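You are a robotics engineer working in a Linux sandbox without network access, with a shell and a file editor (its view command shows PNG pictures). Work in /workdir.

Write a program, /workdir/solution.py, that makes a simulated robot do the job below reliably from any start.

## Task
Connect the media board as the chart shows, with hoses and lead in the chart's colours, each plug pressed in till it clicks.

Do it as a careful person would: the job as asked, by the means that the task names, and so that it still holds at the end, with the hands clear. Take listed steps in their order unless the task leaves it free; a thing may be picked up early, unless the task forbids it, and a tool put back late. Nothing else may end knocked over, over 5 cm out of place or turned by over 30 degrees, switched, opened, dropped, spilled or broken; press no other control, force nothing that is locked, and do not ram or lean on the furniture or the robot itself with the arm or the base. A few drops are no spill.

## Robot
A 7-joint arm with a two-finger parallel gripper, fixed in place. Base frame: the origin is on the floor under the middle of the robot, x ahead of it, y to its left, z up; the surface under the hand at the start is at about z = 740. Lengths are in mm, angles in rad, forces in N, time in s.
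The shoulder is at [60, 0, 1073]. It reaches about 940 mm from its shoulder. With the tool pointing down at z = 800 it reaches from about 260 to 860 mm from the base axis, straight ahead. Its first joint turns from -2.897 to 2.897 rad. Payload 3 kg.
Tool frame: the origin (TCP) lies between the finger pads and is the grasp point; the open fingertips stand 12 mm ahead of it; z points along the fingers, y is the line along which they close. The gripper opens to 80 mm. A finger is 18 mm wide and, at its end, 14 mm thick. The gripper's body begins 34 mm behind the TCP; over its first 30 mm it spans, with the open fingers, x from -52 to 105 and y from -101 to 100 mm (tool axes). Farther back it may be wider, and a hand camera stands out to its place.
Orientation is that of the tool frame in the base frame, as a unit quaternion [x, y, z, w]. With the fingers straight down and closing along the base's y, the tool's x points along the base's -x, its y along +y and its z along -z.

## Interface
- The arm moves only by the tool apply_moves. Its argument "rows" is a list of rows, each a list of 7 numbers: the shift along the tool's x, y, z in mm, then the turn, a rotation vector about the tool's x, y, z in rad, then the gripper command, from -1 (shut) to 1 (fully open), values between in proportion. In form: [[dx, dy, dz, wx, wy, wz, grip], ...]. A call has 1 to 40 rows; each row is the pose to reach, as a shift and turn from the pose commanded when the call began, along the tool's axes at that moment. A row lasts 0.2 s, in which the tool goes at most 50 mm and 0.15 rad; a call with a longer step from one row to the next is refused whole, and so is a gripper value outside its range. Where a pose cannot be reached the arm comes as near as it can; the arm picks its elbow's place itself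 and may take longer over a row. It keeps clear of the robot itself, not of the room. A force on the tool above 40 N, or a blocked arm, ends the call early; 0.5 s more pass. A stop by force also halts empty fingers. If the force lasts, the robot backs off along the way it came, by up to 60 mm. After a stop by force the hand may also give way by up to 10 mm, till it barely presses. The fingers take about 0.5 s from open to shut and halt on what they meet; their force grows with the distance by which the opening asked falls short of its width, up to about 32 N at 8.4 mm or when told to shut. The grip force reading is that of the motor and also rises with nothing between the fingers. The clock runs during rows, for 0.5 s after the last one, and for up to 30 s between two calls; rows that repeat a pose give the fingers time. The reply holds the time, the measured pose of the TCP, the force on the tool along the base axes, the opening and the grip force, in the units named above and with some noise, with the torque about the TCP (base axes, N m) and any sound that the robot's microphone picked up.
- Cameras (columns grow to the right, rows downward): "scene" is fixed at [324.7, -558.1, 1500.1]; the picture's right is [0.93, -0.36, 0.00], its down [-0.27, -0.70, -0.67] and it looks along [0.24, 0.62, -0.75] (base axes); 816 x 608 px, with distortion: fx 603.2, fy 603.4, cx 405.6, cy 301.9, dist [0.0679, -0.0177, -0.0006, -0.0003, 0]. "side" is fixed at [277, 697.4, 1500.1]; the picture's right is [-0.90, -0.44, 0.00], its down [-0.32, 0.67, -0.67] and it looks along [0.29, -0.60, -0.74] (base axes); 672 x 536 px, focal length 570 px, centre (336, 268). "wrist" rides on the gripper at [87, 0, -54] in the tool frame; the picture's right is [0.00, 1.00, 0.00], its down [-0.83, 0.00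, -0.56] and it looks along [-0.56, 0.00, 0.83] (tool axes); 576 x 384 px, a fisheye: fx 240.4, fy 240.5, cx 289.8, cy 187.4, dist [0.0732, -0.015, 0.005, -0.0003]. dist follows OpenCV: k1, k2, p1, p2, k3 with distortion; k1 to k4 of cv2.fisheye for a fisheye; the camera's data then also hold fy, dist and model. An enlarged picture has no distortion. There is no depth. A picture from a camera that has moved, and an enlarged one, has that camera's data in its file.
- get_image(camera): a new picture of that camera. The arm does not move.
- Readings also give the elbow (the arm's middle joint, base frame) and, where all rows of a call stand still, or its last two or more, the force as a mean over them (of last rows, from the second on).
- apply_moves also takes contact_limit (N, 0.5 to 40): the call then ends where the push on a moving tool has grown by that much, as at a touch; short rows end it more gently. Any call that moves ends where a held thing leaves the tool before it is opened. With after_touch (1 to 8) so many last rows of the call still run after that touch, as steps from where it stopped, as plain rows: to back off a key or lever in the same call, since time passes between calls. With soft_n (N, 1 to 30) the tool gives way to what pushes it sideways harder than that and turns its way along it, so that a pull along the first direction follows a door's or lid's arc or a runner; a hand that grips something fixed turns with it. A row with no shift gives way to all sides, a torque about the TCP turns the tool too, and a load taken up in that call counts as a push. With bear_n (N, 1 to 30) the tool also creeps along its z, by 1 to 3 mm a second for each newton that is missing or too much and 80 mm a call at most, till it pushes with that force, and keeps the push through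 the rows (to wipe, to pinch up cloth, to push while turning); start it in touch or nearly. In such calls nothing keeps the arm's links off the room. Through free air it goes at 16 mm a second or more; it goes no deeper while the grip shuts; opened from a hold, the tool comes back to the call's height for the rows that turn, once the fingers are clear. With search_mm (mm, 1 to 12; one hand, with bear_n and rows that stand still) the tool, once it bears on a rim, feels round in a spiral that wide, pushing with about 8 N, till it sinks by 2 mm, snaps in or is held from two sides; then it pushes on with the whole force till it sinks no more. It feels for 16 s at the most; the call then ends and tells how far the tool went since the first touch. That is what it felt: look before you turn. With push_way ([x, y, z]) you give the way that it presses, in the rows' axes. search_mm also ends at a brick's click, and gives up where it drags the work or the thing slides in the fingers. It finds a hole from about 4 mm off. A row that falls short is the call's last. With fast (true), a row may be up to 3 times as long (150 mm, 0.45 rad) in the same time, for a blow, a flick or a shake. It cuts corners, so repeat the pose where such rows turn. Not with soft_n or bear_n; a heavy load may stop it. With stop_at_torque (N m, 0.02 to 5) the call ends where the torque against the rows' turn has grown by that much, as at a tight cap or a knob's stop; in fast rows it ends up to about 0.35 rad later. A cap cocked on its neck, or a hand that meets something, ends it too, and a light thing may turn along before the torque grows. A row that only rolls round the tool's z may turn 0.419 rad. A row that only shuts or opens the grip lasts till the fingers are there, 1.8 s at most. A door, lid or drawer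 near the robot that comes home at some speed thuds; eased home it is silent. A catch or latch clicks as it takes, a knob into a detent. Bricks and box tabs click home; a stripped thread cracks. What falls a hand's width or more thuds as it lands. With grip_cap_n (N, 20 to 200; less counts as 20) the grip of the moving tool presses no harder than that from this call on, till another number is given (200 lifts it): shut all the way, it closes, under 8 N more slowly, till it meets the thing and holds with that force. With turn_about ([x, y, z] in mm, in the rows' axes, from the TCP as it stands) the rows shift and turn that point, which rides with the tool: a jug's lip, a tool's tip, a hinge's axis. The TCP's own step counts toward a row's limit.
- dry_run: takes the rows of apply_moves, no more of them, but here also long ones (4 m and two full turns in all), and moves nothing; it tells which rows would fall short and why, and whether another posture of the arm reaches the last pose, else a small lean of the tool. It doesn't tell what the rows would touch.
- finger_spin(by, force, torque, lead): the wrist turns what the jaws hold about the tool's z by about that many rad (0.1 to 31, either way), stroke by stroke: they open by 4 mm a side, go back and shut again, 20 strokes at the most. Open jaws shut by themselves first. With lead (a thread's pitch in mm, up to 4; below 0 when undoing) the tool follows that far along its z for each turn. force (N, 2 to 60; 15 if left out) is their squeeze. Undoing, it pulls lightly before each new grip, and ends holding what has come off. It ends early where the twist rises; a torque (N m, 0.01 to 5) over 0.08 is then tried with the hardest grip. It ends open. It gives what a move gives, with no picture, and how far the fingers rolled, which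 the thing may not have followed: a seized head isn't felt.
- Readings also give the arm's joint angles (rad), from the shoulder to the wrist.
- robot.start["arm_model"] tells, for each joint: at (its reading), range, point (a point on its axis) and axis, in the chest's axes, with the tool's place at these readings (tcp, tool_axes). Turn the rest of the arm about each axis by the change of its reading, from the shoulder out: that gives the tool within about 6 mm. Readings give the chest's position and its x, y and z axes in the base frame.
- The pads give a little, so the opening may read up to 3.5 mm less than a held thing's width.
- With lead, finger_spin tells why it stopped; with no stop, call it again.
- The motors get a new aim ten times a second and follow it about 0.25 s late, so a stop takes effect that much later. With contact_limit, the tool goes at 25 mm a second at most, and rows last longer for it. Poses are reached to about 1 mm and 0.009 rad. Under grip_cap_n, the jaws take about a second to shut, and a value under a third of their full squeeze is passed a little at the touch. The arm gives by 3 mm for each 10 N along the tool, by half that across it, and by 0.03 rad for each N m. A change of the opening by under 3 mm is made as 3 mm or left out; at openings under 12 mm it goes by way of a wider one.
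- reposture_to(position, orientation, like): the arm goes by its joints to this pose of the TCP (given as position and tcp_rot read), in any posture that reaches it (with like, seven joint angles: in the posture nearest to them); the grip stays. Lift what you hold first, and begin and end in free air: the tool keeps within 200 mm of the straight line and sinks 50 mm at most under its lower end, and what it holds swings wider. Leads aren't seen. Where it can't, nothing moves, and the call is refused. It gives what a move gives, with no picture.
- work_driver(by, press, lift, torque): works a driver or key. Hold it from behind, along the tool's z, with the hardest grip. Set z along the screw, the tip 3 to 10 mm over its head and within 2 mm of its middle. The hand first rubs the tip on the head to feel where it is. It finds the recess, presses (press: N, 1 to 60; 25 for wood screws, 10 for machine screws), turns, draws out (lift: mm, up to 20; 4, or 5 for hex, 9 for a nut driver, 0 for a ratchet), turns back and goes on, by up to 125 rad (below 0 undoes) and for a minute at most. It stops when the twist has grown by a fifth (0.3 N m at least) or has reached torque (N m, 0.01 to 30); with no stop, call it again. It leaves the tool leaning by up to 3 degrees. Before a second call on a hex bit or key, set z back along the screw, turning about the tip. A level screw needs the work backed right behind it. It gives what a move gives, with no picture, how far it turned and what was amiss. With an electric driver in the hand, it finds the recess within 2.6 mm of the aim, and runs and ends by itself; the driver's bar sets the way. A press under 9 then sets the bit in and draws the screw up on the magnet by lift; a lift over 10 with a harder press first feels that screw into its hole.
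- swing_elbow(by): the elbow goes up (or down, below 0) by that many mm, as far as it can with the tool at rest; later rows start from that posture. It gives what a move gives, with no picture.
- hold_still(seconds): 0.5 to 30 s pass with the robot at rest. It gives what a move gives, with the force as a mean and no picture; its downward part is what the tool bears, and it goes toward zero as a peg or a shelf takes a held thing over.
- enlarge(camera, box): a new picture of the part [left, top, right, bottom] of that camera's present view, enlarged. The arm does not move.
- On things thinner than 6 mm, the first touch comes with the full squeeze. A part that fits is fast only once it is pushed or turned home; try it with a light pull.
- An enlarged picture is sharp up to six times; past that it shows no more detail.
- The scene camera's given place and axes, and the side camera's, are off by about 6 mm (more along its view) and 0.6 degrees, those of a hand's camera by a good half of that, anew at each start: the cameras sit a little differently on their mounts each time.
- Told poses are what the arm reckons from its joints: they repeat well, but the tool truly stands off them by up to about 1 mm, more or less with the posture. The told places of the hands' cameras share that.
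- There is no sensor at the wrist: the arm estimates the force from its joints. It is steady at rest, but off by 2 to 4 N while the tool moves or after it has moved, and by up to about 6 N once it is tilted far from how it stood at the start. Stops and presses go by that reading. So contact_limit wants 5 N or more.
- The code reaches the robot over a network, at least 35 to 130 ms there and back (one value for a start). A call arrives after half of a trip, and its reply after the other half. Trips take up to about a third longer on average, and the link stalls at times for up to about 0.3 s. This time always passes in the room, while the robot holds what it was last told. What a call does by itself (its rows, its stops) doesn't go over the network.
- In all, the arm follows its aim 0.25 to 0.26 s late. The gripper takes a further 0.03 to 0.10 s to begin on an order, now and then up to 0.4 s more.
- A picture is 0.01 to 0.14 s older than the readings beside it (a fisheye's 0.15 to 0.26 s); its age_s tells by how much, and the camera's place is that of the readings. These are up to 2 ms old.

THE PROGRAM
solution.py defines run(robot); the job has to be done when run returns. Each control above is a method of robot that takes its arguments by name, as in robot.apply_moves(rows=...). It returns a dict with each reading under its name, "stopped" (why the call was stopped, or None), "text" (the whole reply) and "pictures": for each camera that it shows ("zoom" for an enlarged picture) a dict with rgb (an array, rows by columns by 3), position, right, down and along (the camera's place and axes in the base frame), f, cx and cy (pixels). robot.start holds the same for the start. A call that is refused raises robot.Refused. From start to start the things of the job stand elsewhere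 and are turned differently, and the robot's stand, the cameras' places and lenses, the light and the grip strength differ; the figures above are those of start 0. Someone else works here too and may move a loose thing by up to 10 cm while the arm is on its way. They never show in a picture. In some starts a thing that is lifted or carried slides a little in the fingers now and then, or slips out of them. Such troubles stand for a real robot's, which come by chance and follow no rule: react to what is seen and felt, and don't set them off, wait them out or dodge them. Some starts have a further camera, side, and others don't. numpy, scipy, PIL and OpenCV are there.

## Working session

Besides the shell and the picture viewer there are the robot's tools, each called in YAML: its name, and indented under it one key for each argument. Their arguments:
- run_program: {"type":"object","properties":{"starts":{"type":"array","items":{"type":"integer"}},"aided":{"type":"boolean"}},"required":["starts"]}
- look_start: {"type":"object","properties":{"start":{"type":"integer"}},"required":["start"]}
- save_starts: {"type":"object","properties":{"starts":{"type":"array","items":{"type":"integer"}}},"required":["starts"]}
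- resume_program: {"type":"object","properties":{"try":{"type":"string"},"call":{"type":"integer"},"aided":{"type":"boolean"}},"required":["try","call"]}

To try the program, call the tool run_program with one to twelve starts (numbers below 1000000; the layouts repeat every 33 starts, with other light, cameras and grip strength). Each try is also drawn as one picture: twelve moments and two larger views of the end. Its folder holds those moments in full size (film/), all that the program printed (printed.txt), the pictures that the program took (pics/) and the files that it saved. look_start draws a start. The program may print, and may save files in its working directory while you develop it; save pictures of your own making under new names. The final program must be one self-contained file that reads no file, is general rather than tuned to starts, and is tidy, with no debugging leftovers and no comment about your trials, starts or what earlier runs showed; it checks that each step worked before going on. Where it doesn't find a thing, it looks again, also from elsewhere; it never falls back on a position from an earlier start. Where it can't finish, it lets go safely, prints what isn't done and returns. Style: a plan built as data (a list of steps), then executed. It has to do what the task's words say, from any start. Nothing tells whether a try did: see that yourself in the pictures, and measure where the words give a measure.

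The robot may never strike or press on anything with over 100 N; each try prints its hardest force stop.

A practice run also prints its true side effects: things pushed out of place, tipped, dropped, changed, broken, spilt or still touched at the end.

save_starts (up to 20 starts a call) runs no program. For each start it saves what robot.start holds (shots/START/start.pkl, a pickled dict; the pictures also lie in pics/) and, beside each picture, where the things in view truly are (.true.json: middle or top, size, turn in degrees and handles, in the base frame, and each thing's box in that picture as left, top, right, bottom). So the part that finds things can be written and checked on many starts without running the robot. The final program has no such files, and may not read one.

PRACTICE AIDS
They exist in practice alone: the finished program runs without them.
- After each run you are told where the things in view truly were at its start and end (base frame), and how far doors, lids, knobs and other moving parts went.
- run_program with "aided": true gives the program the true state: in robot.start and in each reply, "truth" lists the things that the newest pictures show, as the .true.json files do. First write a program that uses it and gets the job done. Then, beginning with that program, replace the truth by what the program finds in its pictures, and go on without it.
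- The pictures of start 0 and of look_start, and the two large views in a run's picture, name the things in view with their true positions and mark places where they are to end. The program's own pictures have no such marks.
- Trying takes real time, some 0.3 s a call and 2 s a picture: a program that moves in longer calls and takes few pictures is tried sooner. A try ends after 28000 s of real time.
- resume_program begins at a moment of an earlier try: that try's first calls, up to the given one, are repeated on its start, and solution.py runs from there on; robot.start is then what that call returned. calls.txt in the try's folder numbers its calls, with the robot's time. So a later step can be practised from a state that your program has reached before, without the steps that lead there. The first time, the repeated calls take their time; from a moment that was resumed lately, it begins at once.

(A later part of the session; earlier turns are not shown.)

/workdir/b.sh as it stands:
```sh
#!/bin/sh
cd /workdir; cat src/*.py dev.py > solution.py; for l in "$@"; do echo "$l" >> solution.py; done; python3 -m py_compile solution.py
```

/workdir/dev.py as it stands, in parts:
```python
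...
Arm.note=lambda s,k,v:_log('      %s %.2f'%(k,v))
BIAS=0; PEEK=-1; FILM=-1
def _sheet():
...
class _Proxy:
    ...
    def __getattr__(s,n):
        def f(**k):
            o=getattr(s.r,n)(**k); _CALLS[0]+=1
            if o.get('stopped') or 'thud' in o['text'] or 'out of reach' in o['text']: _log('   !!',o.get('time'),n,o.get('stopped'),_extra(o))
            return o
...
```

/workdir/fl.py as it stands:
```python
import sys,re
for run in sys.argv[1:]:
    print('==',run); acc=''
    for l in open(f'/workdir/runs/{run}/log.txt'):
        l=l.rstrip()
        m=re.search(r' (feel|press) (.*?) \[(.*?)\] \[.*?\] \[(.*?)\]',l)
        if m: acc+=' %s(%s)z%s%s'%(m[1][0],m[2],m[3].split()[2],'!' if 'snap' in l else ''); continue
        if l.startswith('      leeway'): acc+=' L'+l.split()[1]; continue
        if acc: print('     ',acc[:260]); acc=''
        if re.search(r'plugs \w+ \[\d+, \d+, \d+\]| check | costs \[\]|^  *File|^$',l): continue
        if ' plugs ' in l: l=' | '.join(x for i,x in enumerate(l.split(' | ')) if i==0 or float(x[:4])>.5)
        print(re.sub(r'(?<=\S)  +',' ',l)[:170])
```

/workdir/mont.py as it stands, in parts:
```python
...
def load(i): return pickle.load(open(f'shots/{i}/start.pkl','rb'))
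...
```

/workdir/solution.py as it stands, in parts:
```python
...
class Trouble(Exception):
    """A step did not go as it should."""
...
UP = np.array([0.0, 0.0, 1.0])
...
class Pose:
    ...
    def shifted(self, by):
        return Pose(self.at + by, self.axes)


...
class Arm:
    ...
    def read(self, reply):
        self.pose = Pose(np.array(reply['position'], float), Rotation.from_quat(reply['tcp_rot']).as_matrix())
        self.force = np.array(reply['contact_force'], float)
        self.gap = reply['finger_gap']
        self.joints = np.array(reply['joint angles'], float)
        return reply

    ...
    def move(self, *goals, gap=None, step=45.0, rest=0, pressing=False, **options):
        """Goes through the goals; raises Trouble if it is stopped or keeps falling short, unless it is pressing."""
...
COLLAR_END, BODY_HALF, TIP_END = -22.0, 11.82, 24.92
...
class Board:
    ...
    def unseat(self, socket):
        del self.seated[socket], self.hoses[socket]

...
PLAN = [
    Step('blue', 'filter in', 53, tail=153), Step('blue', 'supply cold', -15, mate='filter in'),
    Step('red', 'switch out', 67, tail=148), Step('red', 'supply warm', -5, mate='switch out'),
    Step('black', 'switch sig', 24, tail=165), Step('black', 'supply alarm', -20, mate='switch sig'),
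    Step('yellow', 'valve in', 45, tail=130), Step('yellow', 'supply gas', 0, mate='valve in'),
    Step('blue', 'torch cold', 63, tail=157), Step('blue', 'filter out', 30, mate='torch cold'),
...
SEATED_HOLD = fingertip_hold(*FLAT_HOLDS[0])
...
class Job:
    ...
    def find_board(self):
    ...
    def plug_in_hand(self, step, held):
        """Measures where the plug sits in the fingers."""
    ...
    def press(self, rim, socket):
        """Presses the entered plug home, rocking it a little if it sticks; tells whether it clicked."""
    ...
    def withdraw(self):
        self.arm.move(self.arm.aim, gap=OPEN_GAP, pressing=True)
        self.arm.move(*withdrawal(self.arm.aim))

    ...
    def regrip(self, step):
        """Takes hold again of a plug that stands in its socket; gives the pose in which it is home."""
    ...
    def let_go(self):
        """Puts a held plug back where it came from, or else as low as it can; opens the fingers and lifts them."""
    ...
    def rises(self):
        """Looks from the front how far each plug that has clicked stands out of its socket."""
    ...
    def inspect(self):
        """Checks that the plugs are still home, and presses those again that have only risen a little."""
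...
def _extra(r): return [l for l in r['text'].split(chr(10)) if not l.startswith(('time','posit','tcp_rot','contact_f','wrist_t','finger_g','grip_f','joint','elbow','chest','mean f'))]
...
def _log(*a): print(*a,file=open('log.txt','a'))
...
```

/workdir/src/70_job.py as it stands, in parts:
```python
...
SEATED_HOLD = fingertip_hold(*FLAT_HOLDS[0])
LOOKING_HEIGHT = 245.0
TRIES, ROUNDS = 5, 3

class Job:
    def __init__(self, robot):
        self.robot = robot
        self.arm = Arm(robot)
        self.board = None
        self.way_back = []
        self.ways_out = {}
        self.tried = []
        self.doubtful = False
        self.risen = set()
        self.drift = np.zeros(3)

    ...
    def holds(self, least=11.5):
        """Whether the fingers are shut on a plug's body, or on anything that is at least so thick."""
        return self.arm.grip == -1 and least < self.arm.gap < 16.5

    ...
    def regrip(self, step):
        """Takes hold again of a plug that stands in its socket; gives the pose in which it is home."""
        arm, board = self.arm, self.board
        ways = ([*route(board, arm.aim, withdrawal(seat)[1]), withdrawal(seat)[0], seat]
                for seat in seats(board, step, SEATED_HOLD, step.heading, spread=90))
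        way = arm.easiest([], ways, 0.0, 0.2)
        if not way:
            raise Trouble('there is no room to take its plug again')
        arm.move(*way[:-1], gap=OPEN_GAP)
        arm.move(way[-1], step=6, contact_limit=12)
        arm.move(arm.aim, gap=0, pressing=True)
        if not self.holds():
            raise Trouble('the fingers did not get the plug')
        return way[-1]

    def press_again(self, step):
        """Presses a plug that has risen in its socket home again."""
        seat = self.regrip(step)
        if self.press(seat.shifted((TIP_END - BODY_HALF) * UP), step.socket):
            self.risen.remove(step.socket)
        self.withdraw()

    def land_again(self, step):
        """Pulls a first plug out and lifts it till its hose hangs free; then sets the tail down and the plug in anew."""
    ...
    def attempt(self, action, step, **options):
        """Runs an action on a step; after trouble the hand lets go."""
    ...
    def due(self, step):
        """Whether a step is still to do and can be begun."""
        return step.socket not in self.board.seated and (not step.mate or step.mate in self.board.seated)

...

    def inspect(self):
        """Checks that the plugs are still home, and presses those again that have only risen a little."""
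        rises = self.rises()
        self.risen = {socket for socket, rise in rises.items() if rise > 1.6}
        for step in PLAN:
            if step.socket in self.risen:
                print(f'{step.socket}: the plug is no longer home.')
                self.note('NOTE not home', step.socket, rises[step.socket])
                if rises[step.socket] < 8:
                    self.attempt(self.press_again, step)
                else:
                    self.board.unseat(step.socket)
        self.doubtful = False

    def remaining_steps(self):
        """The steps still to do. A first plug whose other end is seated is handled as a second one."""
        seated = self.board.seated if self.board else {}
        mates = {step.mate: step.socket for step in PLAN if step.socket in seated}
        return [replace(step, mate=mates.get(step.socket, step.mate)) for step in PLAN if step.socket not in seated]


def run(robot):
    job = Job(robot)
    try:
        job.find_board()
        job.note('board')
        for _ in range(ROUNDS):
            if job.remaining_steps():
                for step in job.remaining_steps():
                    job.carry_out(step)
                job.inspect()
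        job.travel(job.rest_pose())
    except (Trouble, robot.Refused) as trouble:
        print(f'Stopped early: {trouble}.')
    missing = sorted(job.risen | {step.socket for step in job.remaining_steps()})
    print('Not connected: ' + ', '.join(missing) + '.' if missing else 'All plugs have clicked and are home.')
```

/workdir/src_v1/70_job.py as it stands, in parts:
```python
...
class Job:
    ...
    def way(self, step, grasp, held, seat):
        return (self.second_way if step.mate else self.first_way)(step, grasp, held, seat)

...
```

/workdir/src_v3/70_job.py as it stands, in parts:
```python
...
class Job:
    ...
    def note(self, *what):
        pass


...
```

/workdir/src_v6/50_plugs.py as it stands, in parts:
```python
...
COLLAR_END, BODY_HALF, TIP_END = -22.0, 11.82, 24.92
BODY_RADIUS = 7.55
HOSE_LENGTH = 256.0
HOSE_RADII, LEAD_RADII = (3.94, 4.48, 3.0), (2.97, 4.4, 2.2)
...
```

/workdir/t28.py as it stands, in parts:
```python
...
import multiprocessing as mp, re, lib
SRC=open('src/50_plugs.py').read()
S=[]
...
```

```bash
cd /workdir && grep -n "land_again\|def deliver" src/70_job.py; ./b.sh MAXTR=9 UPTO=10 "DROPS={9:0.82}" "TRIES=2" "RESUME=('038_start38',8,342)"; tail -5 solution.py
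```

```text
350:    def deliver(self, step, held, way):
387:    def land_again(self, step):
445:            self.attempt(self.land_again, first)
MAXTR=9
UPTO=10
DROPS={9:0.82}
TRIES=2
RESUME=('038_start38',8,342)
```

resume_program:
  try: "038_start38"
  call: 342
  aided: true

```text
start 38: the program ran to its end; ended at 674 s after 131 calls; force stops 0; side effects: none; picture: runs/039_start38/film.png
truly, at the start (base frame, mm): blue hose middle [458.0, -178.0, 744.0]; blue hose plug middle [458.0, -29.0, 747.0], turned 179.0 degrees; blue hose plug middle [459.0, -328.0, 747.0], turned 178.0 degrees; blue hose middle [578.0, 221.0, 744.0]; blue hose plug middle [612.0, 367.0, 747.0], turned 166.0 degrees; blue hose plug middle [544.0, 75.0, 747.0], turned 165.0 degrees; red hose middle [447.0, 224.0, 744.0]; red hose plug middle [443.0, 373.0, 747.0], turned -177.0 degrees; red hose plug middle [450.0, 74.0, 747.0], turned -178.0 degrees; red hose middle [534.0, -188.0, 744.0]; red hose plug middle [533.0, -39.0, 747.0], turned -177.0 degrees; red hose plug middle [536.0, -338.0, 747.0], turned -178.0 degrees; yellow hose middle [489.0, 258.0, 744.0]; yellow hose plug middle [496.0, 408.0, 747.0], turned 178.0 degrees; yellow hose plug middle [482.0, 109.0, 747.0], turned 177.0 degrees; yellow hose middle [496.0, -159.0, 744.0]
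truly, at the end (base frame, mm): blue hose middle [750.0, -69.0, 879.0]; blue hose plug middle [748.0, -8.0, 803.0], turned 71.0 degrees; blue hose plug middle [748.0, -138.0, 803.0], turned -118.0 degrees; blue hose middle [748.0, 160.0, 879.0]; blue hose plug middle [748.0, 88.0, 804.0], turned 51.0 degrees; blue hose plug middle [748.0, 218.0, 803.0], turned -152.0 degrees; red hose middle [702.0, 146.0, 874.0]; red hose plug middle [695.0, 62.0, 803.0], turned 67.0 degrees; red hose plug middle [707.0, 218.0, 803.0], turned -138.0 degrees; red hose middle [532.0, -191.0, 744.0]; red hose plug middle [532.0, -42.0, 747.0], turned 175.0 degrees; red hose plug middle [536.0, -341.0, 747.0], turned 179.0 degrees; yellow hose middle [641.0, 162.0, 879.0]; yellow hose plug middle [642.0, 88.0, 804.0], turned 45.0 degrees; yellow hose plug middle [637.0, 218.0, 803.0], turned -154.0 degrees; yellow hose middle [496.0, -159.0, 744.0]
filter out: the plug slipped out of the fingers.
filter out: its plug was not found.
All plugs have clicked and are home.
```

```bash
cd /workdir && python3 fl.py 039_start38 | tail -22; cat > tmp/x.py <<'E'
def _run(robot):
    job=Job(robot); job.find_board(); arm=job.arm
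    _log({k:round(v,1) for k,v in job.rises().items()})
    for st in (PLAN[6],PLAN[7],PLAN[0]):
        try:
            seat=job.regrip(st); _log('regrip',st.socket,arm.pose.at-seat.at,arm.force,arm.gap)
            for d in (1,2,3):
                r=arm.move(seat.shifted(d*UP),step=1,rest=2,pressing=True); _log('pull',d,arm.pose.at-seat.at,arm.force,_extra(r))
            arm.move(seat,step=1,pressing=True)
            _log('clicked',job.press(seat.shifted((TIP_END - BODY_HALF) * UP), st.socket))
            job.withdraw()
        except Trouble as t: _log('trouble',t); job.let_go()
    _log({k:round(v,1) for k,v in job.rises().items()})
E
./b.sh MAXTR=9 "RESUME=('038_start38',8,342)"; cat tmp/x.py >> solution.py
```

```text
553.2 TROUBLE filter out the plug slipped out of the fingers 0.0
560.6 plugs blue [7, 8] 0.28 [-49.3 -75.7 46.7] 118 -17
564.5 plugs blue [9, 10] 0.32 [-62.3 67.3 52.8] -115 -26
569.4 plugs blue [11, 12]
574.5 plugs blue [13, 14] 0.53 [ 51.2 -177. 63.3] 147 -83
579.8 plugs blue [15, 16]
579.8 TROUBLE filter out its plug was not found 79.6
       L0.91
599.3 held v17 fit 0.59 tip along -1.0 n -1.4 y -0.6 pitch -0.4 gap 13.9 [-0.5 0.8 0.2 1.6 0.7 0.8 -2. ]
       L0.88
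599.3 seat 63 [ 0. -0.] [5.1 7.8] 169.0 [-0. 0.3]
       f(0 0)z-3.2 p(18 0 0)z-12.7!
609.6 DONE torch cold wall 682 call 421
616.2 plugs blue [18, 19] 0.64 [-125. -76.4 20.3] 165 -48
       L0.56
619.6 near 0.69 24 9 37
623.4 down err [ 0.2 -0.5 0.6] [1.4 1.7 1.1] [] [-0.3 0.5 0.2 2.2 0.5 0.6 -0.7]
627.5 held v21 fit 0.59 tip along 0.9 n 0.2 y -0.7 pitch -3.6 gap 13.9 [-0.5 0.7 0.6 2. 0.8 0. -1.5]
       L0.45
627.5 seat 30 [ 0. -0.] [ 6.9 11.1] 7.0 [0.2 0.2]
       f(0 0)z-3.5 p(18 0 0)z-13.3!
638.1 DONE filter out wall 730 call 443
```

resume_program:
  try: "038_start38"
  call: 342
  aided: true

```text
start 38: the program ran to its end; ended at 597 s after 83 calls; force stops 0; side effects: none; picture: runs/040_start38/film.png
truly, at the start (base frame, mm): blue hose middle [458.0, -178.0, 744.0]; blue hose plug middle [458.0, -29.0, 747.0], turned 179.0 degrees; blue hose plug middle [459.0, -328.0, 747.0], turned 178.0 degrees; blue hose middle [578.0, 221.0, 744.0]; blue hose plug middle [612.0, 367.0, 747.0], turned 166.0 degrees; blue hose plug middle [544.0, 75.0, 747.0], turned 165.0 degrees; red hose middle [447.0, 224.0, 744.0]; red hose plug middle [443.0, 373.0, 747.0], turned -177.0 degrees; red hose plug middle [450.0, 74.0, 747.0], turned -178.0 degrees; red hose middle [534.0, -188.0, 744.0]; red hose plug middle [533.0, -39.0, 747.0], turned -177.0 degrees; red hose plug middle [536.0, -338.0, 747.0], turned -178.0 degrees; yellow hose middle [489.0, 258.0, 744.0]; yellow hose plug middle [496.0, 408.0, 747.0], turned 178.0 degrees; yellow hose plug middle [482.0, 109.0, 747.0], turned 177.0 degrees; yellow hose middle [496.0, -159.0, 744.0]
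truly, at the end (base frame, mm): blue hose middle [458.0, -178.0, 744.0]; blue hose plug middle [458.0, -29.0, 747.0], turned 179.0 degrees; blue hose plug middle [459.0, -328.0, 747.0], turned 178.0 degrees; blue hose middle [749.0, 160.0, 879.0]; blue hose plug middle [748.0, 88.0, 804.0], turned 51.0 degrees; blue hose plug middle [748.0, 218.0, 803.0], turned -152.0 degrees; red hose middle [733.0, 138.0, 864.0]; red hose plug middle [768.0, 60.0, 789.0], turned 40.0 degrees; red hose plug middle [707.0, 218.0, 803.0], turned -140.0 degrees; red hose middle [532.0, -191.0, 744.0]; red hose plug middle [532.0, -42.0, 747.0], turned 175.0 degrees; red hose plug middle [536.0, -341.0, 747.0], turned 179.0 degrees; yellow hose middle [653.0, 165.0, 874.0]; yellow hose plug middle [642.0, 88.0, 803.0], turned 43.0 degrees; yellow hose plug middle [637.0, 218.0, 803.0], turned -149.0 degrees; yellow hose middle [496.0, -159.0, 744.0]
```

```bash
cd /workdir && cut -c1-200 runs/040_start38/log.txt
```

```text
{'filter in': np.float64(0.0), 'supply cold': np.float64(0.0), 'switch out': np.float64(0.0), 'supply warm': np.float64(0.0), 'switch sig': np.float64(0.0), 'supply alarm': np.float64(0.0), 'valve in'
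      leeway 0.49
regrip valve in [-0.5 -0.2  0.4] [-2.2  1.9  0.7] 13.9
pull 1 [-0.5 -0.2  0.4] [-2.2  1.4 -3.1] []
pull 2 [-0.4 -0.1  0.5] [-2.4  1.  -6.7] []
pull 3 [-0.5  0.1  1.2] [-3.2  0.5 -8.9] []
524.7  press 18 0 0 [ -0.6  -0.1 -11.9] [-0.2 -0.1 -0.2] [-7.7  0.4  7.7] 13.9 []
525.9  press 22 0 0 [ -0.4  -0.  -13.7] [-0.1 -0.3 -0.1] [-9.7  1.2 15.5] 13.9 []
526.8  press 23 -2 0 [ -0.5  -0.1 -14.2] [-0.1 -2.2 -0. ] [-10.3   0.9  17.4] 13.9 []
527.8  press 23 2 0 [  0.5   0.9 -13.3] [-0.2  1.3 -0.1] [-11.    1.1  14.9] 13.9 []
528.8  press 24 0 1.5 [  0.2   0.2 -13.5] [-1.1 -0.4  0.7] [-12.9   0.9  18.3] 13.9 []
529.7  press 24 0 -1.5 [ -0.6   0.6 -13.8] [ 1.  -0.6 -0.8] [-12.1  -1.1  18.3] 13.9 []
530.7  press 25 -4 0 [ -0.6   0.2 -14.6] [-0.2 -4.6 -0.3] [-10.4   3.3  17.9] 13.9 []
531.9  press 25 4 0 [  0.7   1.3 -13.4] [-0.2  3.3 -0. ] [-14.9   0.3  20.6] 13.9 []
533.0  press 28 0 0 [ -0.2   0.3 -14.4] [ 0.  -0.7 -0.2] [-12.9   1.   24. ] 13.9 []
534.0  press 28 -2 0 [ -0.4   0.1 -14.9] [ 0.  -2.9 -0.1] [-10.8   2.3  25.6] 13.9 []
clicked False
      leeway 0.12
      leeway 0.17
      leeway 0.10
      leeway -0.03
      leeway 0.31
regrip supply gas [-0.2  0.6  0.4] [-1.1  1.6  0.3] 14.3
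pull 1 [-0.1  0.6  0.4] [-2.5  2.8 -2.3] []
pull 2 [-0.1  0.6  0.4] [-2.2  3.1 -4.4] []
pull 3 [-0.1  0.6  0.4] [-2.   3.1 -6.7] []
552.4  press 18 0 0 [ -0.    0.8 -12.8] [-0.1 -0.1 -0.1] [-5.4  1.8  8.6] 13.9 []
553.5  press 22 0 0 [ -0.1   0.8 -12.9] [-0.  -0.4  0.1] [-6.7  1.1 17.3] 13.9 []
554.5  press 23 -2 0 [ -0.5   0.9 -13.3] [-0.1 -2.4  0.2] [-2.9  2.3 21.2] 13.9 []
555.5  press 23 2 0 [  0.2   0.6 -12.7] [0.2 1.3 0.3] [-8.1 -0.6 20.1] 14.3 []
556.4  press 24 0 1.5 [ -0.3   0.3 -13.2] [-1.2 -0.7  0.7] [-3.1  4.3 21.2] 14.3 []
557.4  press 24 0 -1.5 [ -0.1   1.2 -13.5] [ 1.  -0.5 -0.7] [-6.6 -0.3 21.1] 14.3 []
558.4  press 25 -4 0 [ -0.4   0.8 -14.1] [-0.1 -4.6  0.2] [ 1.6  1.5 22.2] 14.3 []
559.5  press 25 4 0 [  0.3   0.6 -13.5] [ 0.2  3.5 -0.1] [-9.4  0.  20.2] 13.9 []
560.7  press 28 0 0 [ -0.    0.4 -14.7] [-0.1 -0.9  0.2] [-4.8  2.3 28. ] 13.9 []
561.7  press 28 -2 0 [ -0.1   0.5 -15.1] [-0.  -2.6  0.4] [-2.2  1.  26.7] 13.9 []
clicked False
      leeway -0.34
      leeway -0.02
      leeway 0.05
      leeway 0.05
      leeway -0.03
      leeway -0.22
   !! 572.5 apply_moves stopped in row 13: the force on the tool changed by as much as was asked; the commanded pose now lies on the row's line, as far along as the tool got ["stopped in row 13: the f
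trouble the hand was stopped on its way
   !! 576.0 apply_moves None ['out of reach, approached as far as the arm can: row 4 (row 4: joint 5, 6 at its end (1 is at the shoulder); short by 29.0 mm and 0.105 rad)', 'heard: pop, thud']
   !! 576.7 apply_moves None ['out of reach, approached as far as the arm can: row 1 (row 1: joint 5, 6 at its end (1 is at the shoulder); short by 34.0 mm and 0.105 rad)']
   !! 577.5 apply_moves None ['out of reach, approached as far as the arm can: row 1 (row 1: joint 5, 6 at its end (1 is at the shoulder); short by 33.0 mm and 0.105 rad)']
577.5 NOTE untangle [-0.4  0.6  0.7  1.6  2.9 -0.6 -3.3]
   !! 578.3 apply_moves None ['out of reach, approached as far as the arm can: row 1 (row 1: joint 5, 6 at its end (1 is at the shoulder); short by 43.0 mm and 0.0 rad)']
{'filter in': np.float64(0.1), 'supply cold': np.float64(0.0), 'switch out': np.float64(12.0), 'supply warm': np.float64(0.0), 'switch sig': np.float64(0.0), 'supply alarm': np.float64(0.0), 'valve in
```

```bash
cd /workdir && python3 - <<'E'
p='src/70_job.py'
s=open(p).read()
old='''        arm.move(way[-1], step=6, contact_limit=12)
        arm.move(arm.aim, gap=0, pressing=True)
        if not self.holds():
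            raise Trouble('the fingers did not get the plug')
'''
new='''        if not arm.move(way[-1], step=6, contact_limit=12, pressing=True)['stopped']:
            arm.move(arm.aim, gap=0, pressing=True)
        if not self.holds():
            self.withdraw()
            raise Trouble('the fingers did not get the plug')
'''
assert old in s
open(p,'w').write(s.replace(old,new))
E
grep -n "DONE filter out\|DONE torch cold\|NOTE\|TROUBLE" runs/037_start53/log.txt runs/037_start69/log.txt | cut -c1-150
cat > tmp/x.py <<'E'
def _run(robot):
    job=Job(robot); job.find_board(); arm=job.arm
    job.risen={'filter in'}
    job.attempt(job.press_again,PLAN[0])
    _log({k:float(round(v,1)) for k,v in job.rises().items()})
E
./b.sh MAXTR=9 "RESUME=('038_start38',8,342)"; cat tmp/x.py >> solution.py
```

```text
runs/037_start53/log.txt:1:NOTE drops {10: 0.44, 4: 0.22, 9: 0.71}
runs/037_start53/log.txt:12: 58.6 TROUBLE filter in its plug had to be moved clear first 13.5
runs/037_start53/log.txt:73:244.7 NOTE test drop 2 12 [-118.1 -324.7  128.3]
runs/037_start53/log.txt:74:248.8 TROUBLE switch sig the plug slipped out of the fingers 0.0
runs/037_start53/log.txt:134:435.9 DONE torch cold wall 754 call 304
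runs/037_start53/log.txt:140:450.7 NOTE test drop 7 11 [ -4.1 -39.1 134.3]
runs/037_start53/log.txt:141:455.2 TROUBLE filter out the plug slipped out of the fingers 5.3
runs/037_start53/log.txt:143:459.1  NOTE lower err [  7.  -11.2  14.3] [ 9.6 -6.1  4.4] [0.03, 0.15, 0.08]
runs/037_start53/log.txt:157:493.8 DONE filter out wall 889 call 348
runs/037_start53/log.txt:164:509.7 NOTE test drop 7 18 [-181.5  -29.5  333.4]
runs/037_start53/log.txt:165:518.3 TROUBLE switch in the plug slipped out of the fingers 0.0
runs/037_start69/log.txt:1:NOTE drops {12: 0.19, 4: 0.38, 9: 0.71}
runs/037_start69/log.txt:11: 60.2 TROUBLE filter in its plug had to be moved clear first 13.9
runs/037_start69/log.txt:75:242.9 NOTE test drop 4 12 [-126.8 -280.2  308.6]
runs/037_start69/log.txt:76:248.2 TROUBLE switch sig the plug slipped out of the fingers 0.0
runs/037_start69/log.txt:139:457.9 DONE torch cold wall 865 call 308
runs/037_start69/log.txt:145:472.9 NOTE test drop 7 11 [ -9.2 -40.7 134.7]
runs/037_start69/log.txt:146:477.8 TROUBLE filter out the plug slipped out of the fingers 5.3
runs/037_start69/log.txt:158:514.9 DONE filter out wall 995 call 351
runs/037_start69/log.txt:188:613.4 NOTE test drop 2 11 [-142.1   70.5   71.2]
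runs/037_start69/log.txt:189:616.9 TROUBLE torch warm the plug slipped out of the fingers 0.0
```

resume_program:
  try: "038_start38"
  call: 342
  aided: true

```text
start 38: the program ran to its end; ended at 523 s after 25 calls; force stops 0; side effects: none; picture: runs/041_start38/film.png
truly, at the start (base frame, mm): blue hose middle [458.0, -178.0, 744.0]; blue hose plug middle [458.0, -29.0, 747.0], turned 179.0 degrees; blue hose plug middle [459.0, -328.0, 747.0], turned 178.0 degrees; blue hose middle [578.0, 221.0, 744.0]; blue hose plug middle [612.0, 367.0, 747.0], turned 166.0 degrees; blue hose plug middle [544.0, 75.0, 747.0], turned 165.0 degrees; red hose middle [447.0, 224.0, 744.0]; red hose plug middle [443.0, 373.0, 747.0], turned -177.0 degrees; red hose plug middle [450.0, 74.0, 747.0], turned -178.0 degrees; red hose middle [534.0, -188.0, 744.0]; red hose plug middle [533.0, -39.0, 747.0], turned -177.0 degrees; red hose plug middle [536.0, -338.0, 747.0], turned -178.0 degrees; yellow hose middle [489.0, 258.0, 744.0]; yellow hose plug middle [496.0, 408.0, 747.0], turned 178.0 degrees; yellow hose plug middle [482.0, 109.0, 747.0], turned 177.0 degrees; yellow hose middle [496.0, -159.0, 744.0]
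truly, at the end (base frame, mm): blue hose middle [458.0, -178.0, 744.0]; blue hose plug middle [458.0, -29.0, 747.0], turned 179.0 degrees; blue hose plug middle [459.0, -328.0, 747.0], turned 178.0 degrees; blue hose middle [748.0, 160.0, 879.0]; blue hose plug middle [748.0, 88.0, 804.0], turned 51.0 degrees; blue hose plug middle [748.0, 218.0, 803.0], turned -152.0 degrees; red hose middle [704.0, 147.0, 874.0]; red hose plug middle [695.0, 62.0, 803.0], turned 59.0 degrees; red hose plug middle [707.0, 218.0, 803.0], turned -138.0 degrees; red hose middle [532.0, -191.0, 744.0]; red hose plug middle [532.0, -42.0, 747.0], turned 175.0 degrees; red hose plug middle [536.0, -341.0, 747.0], turned 179.0 degrees; yellow hose middle [642.0, 163.0, 879.0]; yellow hose plug middle [643.0, 88.0, 804.0], turned 43.0 degrees; yellow hose plug middle [637.0, 218.0, 803.0], turned -154.0 degrees; yellow hose middle [496.0, -159.0, 744.0]
filter in: the fingers did not get the plug.
```

```bash
cd /workdir && cut -c1-200 runs/041_start38/log.txt
```

```text
      leeway 0.02
      leeway 0.03
      leeway 0.02
      leeway 0.03
      leeway -0.26
      leeway -0.26
   !! 499.2 apply_moves stopped in row 11: the force on the tool changed by as much as was asked; the commanded pose now lies on the row's line, as far along as the tool got ["stopped in row 11: the f
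501.5 TROUBLE filter in the fingers did not get the plug 22.4
{'filter in': 0.0, 'supply cold': 0.0, 'switch out': 0.0, 'supply warm': 0.0, 'switch sig': 0.0, 'supply alarm': 0.0, 'valve in': 0.0, 'supply gas': 0.0}
```

```bash
cd /workdir && cat > tmp/x.py <<'E'
def _run(robot):
    job=Job(robot); job.find_board(); arm=job.arm
    job.inspect(); _log(job.risen)
    _log({k:float(round(v,1)) for k,v in job.rises().items()})
E
./b.sh MAXTR=9 "RESUME=('037_start53',10,348)"; cat tmp/x.py >> solution.py
```

```text
(no output)
```

resume_program:
  try: "037_start53"
  call: 348
  aided: true

```text
start 53: the program ran to its end; ended at 547 s after 43 calls; force stops 0; side effects: none; picture: runs/042_start53/film.png
truly, at the start (base frame, mm): blue hose middle [644.0, -190.0, 744.0]; blue hose plug middle [655.0, -41.0, 747.0], turned 175.0 degrees; blue hose plug middle [634.0, -339.0, 747.0], turned 174.0 degrees; blue hose middle [680.0, 316.0, 744.0]; blue hose plug middle [702.0, 464.0, 747.0], turned 171.0 degrees; blue hose plug middle [658.0, 168.0, 747.0], turned 170.0 degrees; red hose middle [536.0, 362.0, 744.0]; red hose plug middle [545.0, 511.0, 747.0], turned 179.0 degrees; red hose plug middle [527.0, 212.0, 747.0], turned 178.0 degrees; red hose middle [635.0, -55.0, 744.0]; red hose plug middle [645.0, 94.0, 747.0], turned 178.0 degrees; red hose plug middle [624.0, -204.0, 747.0], turned 177.0 degrees; yellow hose middle [601.0, 325.0, 744.0]; yellow hose plug middle [596.0, 474.0, 747.0], turned -178.0 degrees; yellow hose plug middle [605.0, 175.0, 747.0], turned -178.0 degrees; yellow hose middle [574.0, -69.0, 744.0]
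truly, at the end (base frame, mm): blue hose middle [862.0, 47.0, 863.0]; blue hose plug middle [848.0, 93.0, 803.0], turned 58.0 degrees; blue hose plug middle [848.0, -39.0, 803.0], turned -121.0 degrees; blue hose middle [849.0, 256.0, 879.0]; blue hose plug middle [848.0, 318.0, 803.0], turned 31.0 degrees; blue hose plug middle [848.0, 188.0, 803.0], turned -127.0 degrees; red hose middle [802.0, 242.0, 875.0]; red hose plug middle [795.0, 162.0, 803.0], turned 66.0 degrees; red hose plug middle [807.0, 318.0, 803.0], turned -138.0 degrees; red hose middle [640.0, -56.0, 744.0]; red hose plug middle [666.0, 92.0, 747.0], turned 162.0 degrees; red hose plug middle [624.0, -204.0, 747.0], turned 172.0 degrees; yellow hose middle [742.0, 255.0, 879.0]; yellow hose plug middle [742.0, 188.0, 803.0], turned 45.0 degrees; yellow hose plug middle [737.0, 318.0, 803.0], turned -134.0 degrees; yellow hose middle [574.0, -69.0, 744.0]
torch cold: the plug is no longer home.
```

```bash
cd /workdir && cut -c1-240 runs/042_start53/log.txt
```

```text
508.5 NOTE not home torch cold 1.9200000000000004
      leeway 0.67
518.3  press 18 0 0 [ -0.2   0.9 -14. ] [ 0.3 -0.4 -0.1] [-6.1  1.7 10.6] 14.4 []
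519.5  press 22 0 0 [  0.1   0.9 -16.2] [-0.1 -0.3  0.1] [-6.6  3.  13.7] 14.4 []
520.5  press 23 -2 0 [ -0.2   0.7 -16.5] [-0.2 -1.8 -0.1] [-7.6  2.9 14. ] 14.4 []
521.5  press 23 2 0 [  0.4   1.9 -16.2] [ 0.   1.6 -0.2] [-8.6  1.8 15.2] 14.4 []
522.4  press 24 0 1.5 [  0.3   1.  -16.4] [-1.2 -0.6  0.7] [-10.    3.9  16.1] 14.2 []
523.4  press 24 0 -1.5 [ -0.5   1.5 -16.5] [ 1.1 -0.5 -0.9] [-8.8  3.6 15.4] 14.2 []
524.4  press 25 -4 0 [ -0.2   0.6 -17.3] [-0.3 -4.4 -0.4] [-5.7  5.2 18.1] 14.2 []
525.6  press 25 4 0 [  0.4   2.2 -16.3] [ 0.1  3.3 -0.1] [-10.6   2.   17.1] 14.2 []
526.8  press 28 0 0 [  0.2   1.8 -17.1] [-0.1 -0.3 -0.2] [-12.    4.8  20.4] 14.2 []
527.8  press 28 -2 0 [ -0.    1.5 -17.5] [ 0.  -2.5 -0.4] [-12.4   6.2  21.5] 14.2 []
{'torch cold'}
{'torch cold': 0.0, 'filter out': 0.0, 'filter in': 0.0, 'supply cold': 0.0, 'switch out': 0.0, 'supply warm': 0.0, 'switch sig': 0.0, 'supply alarm': 0.0, 'valve in': 0.0, 'supply gas': 0.0}
```

```bash
cd /workdir && sed -n 138,148p runs/037_start53/log.txt | cut -c1-330; sed -n 320,330p runs/037_start53/calls.txt | cut -c1-200
python3 - <<'E'
p='dev.py'
s=open(p).read()
s=s.replace("if o.get('stopped') or 'thud' in o['text'] or 'out of reach' in o['text']:","if o.get('stopped') or 'thud' in o['text'] or 'pop' in o['text'] or (HEAR and 'heard' in o['text']) or 'out of reach' in o['text']:")
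s=s.replace("BIAS=0; PEEK=-1;","BIAS=0; HEAR=0; PEEK=-1;")
open(p,'w').write(s)
E
cat > tmp/x.py <<'E'
def _run(robot):
    job=Job(robot); job.find_board(); arm=job.arm
    st=PLAN[8]
    for k in range(2):
        seat=job.regrip(st); _log('regrip',st.socket,arm.pose.at-seat.at,arm.force,arm.gap)
        job.plug_in_hand(st,SEATED_HOLD)
        if k==0: _log('clicked',job.press(seat.shifted((TIP_END - BODY_HALF) * UP), st.socket)); job.withdraw()
    for d in (1,2,3,4,5,6,7,8,10):
        r=arm.move(seat.shifted(d*UP),step=1,rest=2,pressing=True); _log('pull',d,arm.pose.at-seat.at,arm.force,_extra(r))
    _log('clicked',job.press(seat.shifted((TIP_END - BODY_HALF) * UP), st.socket)); job.withdraw()
E
./b.sh MAXTR=9 HEAR=1 "RESUME=('037_start53',10,348)"; cat tmp/x.py >> solution.py
```

```text
445.9 near 0.7 26 -11 37
449.7  down err [-1.2 -0.   0.6] [1.6 1.9 1.2] [] [-0.1  0.7  0.2  1.9  0.4  0.5 -0.1]
450.7 NOTE test drop 7 11 [ -4.1 -39.1 134.3]
455.2 TROUBLE filter out the plug slipped out of the fingers 5.3
   !! 459.1 apply_moves stopped in row 5: the force on the tool changed by as much as was asked; the commanded pose now lies on the row's line, as far along as the tool got ["stopped in row 5: the force on the tool changed by as much as was asked; the commanded pose now lies on the row's line, as far along as the tool got"]
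459.1  NOTE lower err [  7.  -11.2  14.3] [ 9.6 -6.1  4.4] [0.03, 0.15, 0.08]
   !! 461.8 apply_moves stopped in row 10: the force on the tool changed by as much as was asked; the commanded pose now lies on the row's line, as far along as the tool got ["stopped in row 10: the force on the tool changed by as much as was asked; the commanded pose now lies on the row's line, as far along as the tool got"]
469.5  plugs blue [66, 67] 0.72 [-141.8  -53.7   18.8] 147 -43 | 0.39 [-92.  -63.5  31.8] 14 -35 | 0.37 [-66.7 -68.9  56.8] 83 -39 | 0.35 [-100.   -46.2   44.6] 44 2
      leeway 0.67
473.2  plugs blue [66, 67, 68] 0.73 [-141.8  -53.8   18.8] 148 -43
473.2 near 0.65 26 -9 37
320 455.3 s get_image
321 457.3 s apply_moves
322 459.1 s apply_moves
323 461.8 s apply_moves
324 463.7 s apply_moves
325 464.7 s apply_moves
326 467.4 s apply_moves
327 467.5 s enlarge
328 469.5 s apply_moves
329 469.6 s enlarge
330 471.2 s dry_run
```

resume_program:
  try: "037_start53"
  call: 348
  aided: true

```text
start 53: the program ran to its end; ended at 542 s after 37 calls; force stops 0; side effects: none; picture: runs/043_start53/film.png
truly, at the start (base frame, mm): blue hose middle [644.0, -190.0, 744.0]; blue hose plug middle [655.0, -41.0, 747.0], turned 175.0 degrees; blue hose plug middle [634.0, -339.0, 747.0], turned 174.0 degrees; blue hose middle [680.0, 316.0, 744.0]; blue hose plug middle [702.0, 464.0, 747.0], turned 171.0 degrees; blue hose plug middle [658.0, 168.0, 747.0], turned 170.0 degrees; red hose middle [536.0, 362.0, 744.0]; red hose plug middle [545.0, 511.0, 747.0], turned 179.0 degrees; red hose plug middle [527.0, 212.0, 747.0], turned 178.0 degrees; red hose middle [635.0, -55.0, 744.0]; red hose plug middle [645.0, 94.0, 747.0], turned 178.0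 degrees; red hose plug middle [624.0, -204.0, 747.0], turned 177.0 degrees; yellow hose middle [601.0, 325.0, 744.0]; yellow hose plug middle [596.0, 474.0, 747.0], turned -178.0 degrees; yellow hose plug middle [605.0, 175.0, 747.0], turned -178.0 degrees; yellow hose middle [574.0, -69.0, 744.0]
truly, at the end (base frame, mm): blue hose middle [862.0, 48.0, 863.0]; blue hose plug middle [848.0, 93.0, 803.0], turned 58.0 degrees; blue hose plug middle [848.0, -38.0, 803.0], turned -120.0 degrees; blue hose middle [849.0, 256.0, 879.0]; blue hose plug middle [848.0, 318.0, 803.0], turned 31.0 degrees; blue hose plug middle [848.0, 188.0, 803.0], turned -127.0 degrees; red hose middle [802.0, 242.0, 875.0]; red hose plug middle [795.0, 162.0, 803.0], turned 66.0 degrees; red hose plug middle [807.0, 318.0, 803.0], turned -138.0 degrees; red hose middle [640.0, -56.0, 744.0]; red hose plug middle [666.0, 92.0, 747.0], turned 162.0 degrees; red hose plug middle [624.0, -204.0, 747.0], turned 172.0 degrees; yellow hose middle [742.0, 255.0, 879.0]; yellow hose plug middle [742.0, 188.0, 803.0], turned 45.0 degrees; yellow hose plug middle [737.0, 318.0, 803.0], turned -134.0 degrees; yellow hose middle [574.0, -69.0, 744.0]
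```

```bash
cd /workdir && cut -c1-200 runs/043_start53/log.txt
```

```text
      leeway 0.54
regrip torch cold [-0.5  0.4 -0. ] [-2.6  0.7  1.3] 14.2
501.5  held v0 fit 0.41 tip along -1.8 n 0.4 y -0.1 pitch 1.4 gap 14.2 [-0.6  1.2  0.7  1.2  0.   0.7 -1.4]
503.1  press 18 0 0 [ -0.7   0.3 -13.5] [ 0.1 -0.3 -0.1] [-4.7  1.4  9.9] 14.2 []
504.3  press 22 0 0 [ -0.9   0.2 -15.4] [-0.  -0.3 -0.1] [-6.4  3.4 15.4] 14.2 []
505.2  press 23 -2 0 [ -1.    0.1 -15.8] [-0.1 -2.  -0.3] [-6.3  3.  16.7] 14.2 []
506.2  press 23 2 0 [ -0.3   1.3 -15.3] [0.1 1.6 0. ] [-7.9  2.5 15.7] 14.2 []
507.2  press 24 0 1.5 [ -0.2   0.6 -15.5] [-1.4 -0.3  0.6] [-8.8  3.8 19. ] 14.1 []
508.2  press 24 0 -1.5 [ -0.6   1.1 -15.8] [ 1.  -0.2 -1.1] [-8.2  3.4 18.2] 14.1 []
509.2  press 25 -4 0 [ -1.    0.1 -16.4] [ 0.  -4.2 -0.1] [-5.6  4.6 19.4] 14.2 []
510.4  press 25 4 0 [ -0.1   1.6 -15.5] [-0.1  3.4 -0.1] [-11.    0.8  18.3] 14.2 []
511.6  press 28 0 0 [ -0.4   0.7 -16.3] [-0.1 -0.3 -0.2] [-11.    4.3  22.4] 14.2 []
512.5  press 28 -2 0 [ -0.5   0.4 -16.7] [-0.  -2.2 -0.6] [-11.6   5.3  23. ] 14.2 []
clicked False
      leeway 0.55
regrip torch cold [-0.9 -0.3  0.6] [-2.3  0.   2.5] 14.1
522.8  held v1 fit 0.37 tip along 1.2 n -2.7 y 0.3 pitch 1.3 gap 14.1 [-0.6  1.2  0.7  1.3  0.   0.7 -1.5]
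pull 1 [-0.9 -0.3  0.6] [-2.2  0.2  2.7] []
pull 2 [-0.8 -0.3  0.6] [-4.2 -0.7  0.8] []
pull 3 [-0.9 -0.2  0.6] [-2.1 -1.4 -3.9] []
pull 4 [-0.5 -0.1  1. ] [-2.6 -2.4 -7.2] []
pull 5 [-0.6 -0.1  2.8] [-3.1 -2.1 -7.8] []
pull 6 [-0.6 -0.1  3.3] [-3.2 -1.9 -8. ] []
pull 7 [-0.7 -0.1  3.9] [-3.2 -1.9 -7.9] []
   !! 534.2 apply_moves None ['heard: pop']
pull 8 [ 0.5 -0.4 12.5] [-3.7 -1.4  6.8] ['heard: pop']
pull 10 [-0.6 -0.3 11.7] [-3.1 -0.5  5. ] []
537.6  press 18 0 0 [-0.5 -0.3 -8.5] [ 0.  -0.4 -0.1] [-8.   2.  16.1] 14.1 []
   !! 538.9 apply_moves None ['heard: snap']
538.9  press 22 0 0 [ -0.4  -0.1 -13.2] [ 0.2 -0.3 -0.1] [-8.4  1.4 15.6] 14.1 ['heard: snap']
clicked True
```

```bash
cd /workdir && python3 - <<'E'
p='src/70_job.py'
s=open(p).read()
a=s.index("    def press_again(self, step):"); b=s.index("    def land_again(self, step):")
s=s[:a]+'''    def press_again(self, step):
        """Presses a plug that has risen in its socket home again."""
        self.press(self.regrip(step).shifted(TIP_LENGTH * UP), step.socket)
        self.withdraw()

'''+s[b:]
a=s.index("    def inspect(self):"); b=s.index("    def remaining_steps(self):")
s=s[:a]+'''    def inspect(self):
        """Checks that the plugs are still home. Those that have risen are pressed again; those that are out are due."""
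        rises = self.rises()
        risen = [step for step in PLAN if RISEN < rises.get(step.socket, 0) < OUT]
        for step in risen:
            self.note('NOTE not home', step.socket, rises[step.socket])
            self.attempt(self.press_again, step)
        if risen:
            rises = self.rises()
        self.not_home = {socket for socket, rise in rises.items() if rise > RISEN}
        for socket in self.not_home:
            print(f'{socket}: the plug is no longer home.')
            if rises[socket] >= OUT:
                self.board.unseat(socket)
        self.doubtful = False

'''+s[b:]
s=s.replace("self.risen = set()","self.not_home = set()").replace("job.risen |","job.not_home |")
s=s.replace("(TIP_END - BODY_HALF) * UP","TIP_LENGTH * UP")
s=s.replace("LOOKING_HEIGHT = 245.0\n","# How far a plug has to stand out of its socket to count as risen, and as out.\nRISEN, OUT = 1.6, 8.0\nLOOKING_HEIGHT = 245.0\n")
open(p,'w').write(s)
p='src/50_plugs.py'
s=open(p).read()
s=s.replace("BODY_RADIUS = 7.55\n","TIP_LENGTH = TIP_END - BODY_HALF\nBODY_RADIUS = 7.55\n")
open(p,'w').write(s)
E
cat > fin.sh <<'E'
#!/bin/sh
cd /workdir; cat src/*.py | grep -vE '^\s*(self|job)\.note\(' > solution.py; python3 -m py_compile solution.py
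E
chmod +x fin.sh; ./fin.sh; awk 'length>120{print FILENAME":"FNR": "length}' solution.py; python3 -m pyflakes solution.py 2>&1 | head; ls start0/pics; python3 -c "
import json
d=json.load(open('shots/0/pics/000_scene.true.json'))
for t in (d if isinstance(d,list) else d['things']): print({k:v for k,v in t.items() if k!='box'})
" | grep -v "hose\|lead" | cut -c1-220
```

```text
solution.py:857: 126
solution.py:876: 127
solution.py:1023: 126
solution.py:1088: 126
solution.py:1146: 131
solution.py:1397: 121
python3.13: No module named pyflakes
000_scene.json
000_scene.png
000_side.json
000_side.png
000_wrist.json
000_wrist.png
```

```bash
cd /workdir && python3 -c "
import json
d=json.load(open('shots/0/pics/000_scene.true.json'))
d=(d if isinstance(d,list) else d['things']); print(len(d), sorted(set(t.get('name') for t in d)))
"; for n in 857 876 1023 1088 1146 1397; do sed -n ${n}p solution.py; done; wc -l solution.py
python3 - <<'E'
import ast,re
src=open('/workdir/solution.py').read(); T=ast.parse(src)
names=set(re.findall(r'\w+',src))
for n in ast.walk(T):
    if isinstance(n,(ast.FunctionDef,ast.ClassDef)):
        if not ast.get_docstring(n) and not n.name.startswith('__'): print('nodoc',n.name,end='; ')
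        if len(re.findall(r'\b%s\b'%n.name,src))<2 and not n.name.startswith('__'): print('\nUNUSED',n.name)
    if isinstance(n,ast.FunctionDef):
        st={x.id for x in ast.walk(n) if isinstance(x,ast.Name) and isinstance(x.ctx,ast.Store)}|{a.arg for a in n.args.args}
        ld={x.id for x in ast.walk(n) if isinstance(x,ast.Name) and isinstance(x.ctx,ast.Load)}
        u=st-ld-{'_','self'}
        if u: print('\nunused in',n.name,u)
for n in T.body:
    if isinstance(n,ast.Assign):
        for x in ast.walk(n):
            if isinstance(x,ast.Name) and isinstance(x.ctx,ast.Store) and len(re.findall(r'\b%s\b'%x.id,src))<2: print('\nUNUSED const',x.id)
E
```

```text
16 ['blue hose', 'blue hose plug', 'red hose', 'red hose plug', 'yellow hose', 'yellow hose plug']
        if all(min(board.clearance(pose, OPEN_GAP)) > 15 and board.hose_clearance(pose, OPEN_GAP) > 22 for pose in way[1:-1]):
        cost = (roll ** 2 / 400 + 2 * abs(abs(slant) - 38) + 3 * shortfall(fingers, 5) + 2 * shortfall(hand, 8) + 20 * crowding
    poses = [Pose(plug.at, turn(plug.axis, roll) @ upright(plug.at, heading).axes) for roll in (0, 10, -10, 20, -20, 30, -30)]
            sightings += [(view, socket, view.project(ring)) for socket, ring in name_rings(ring_centres(view, frame), frame)]
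            plugs = Sight(views, step.colour).plugs(board.frame, (max(x - half, BENCH[0]), y - half, 5), (x + half, y + half, top),
        """Pulls a first plug out and lifts it till its hose hangs free; then sets the tail down and the plug in anew."""
1507 solution.py
nodoc norm; nodoc unit; nodoc turn; nodoc rotvec; nodoc azimuth; nodoc grid; nodoc angle_between; nodoc ramp; nodoc socket_points; nodoc shortfall; nodoc Job; nodoc run; 
UNUSED run
nodoc inverse; nodoc outer; nodoc inner; nodoc shifted; nodoc project; nodoc shows; nodoc read; nodoc rows; nodoc overview; nodoc fits; nodoc circle; nodoc unpack; nodoc misfits; nodoc tip; nodoc collar; nodoc frame; nodoc mouth; nodoc plug_in; nodoc unseat; nodoc toward; nodoc is_like; nodoc awkwardness; nodoc find_board; nodoc measure_board; 
unused in enter {'reply'}
nodoc withdraw; nodoc merit; nodoc merit; 
```

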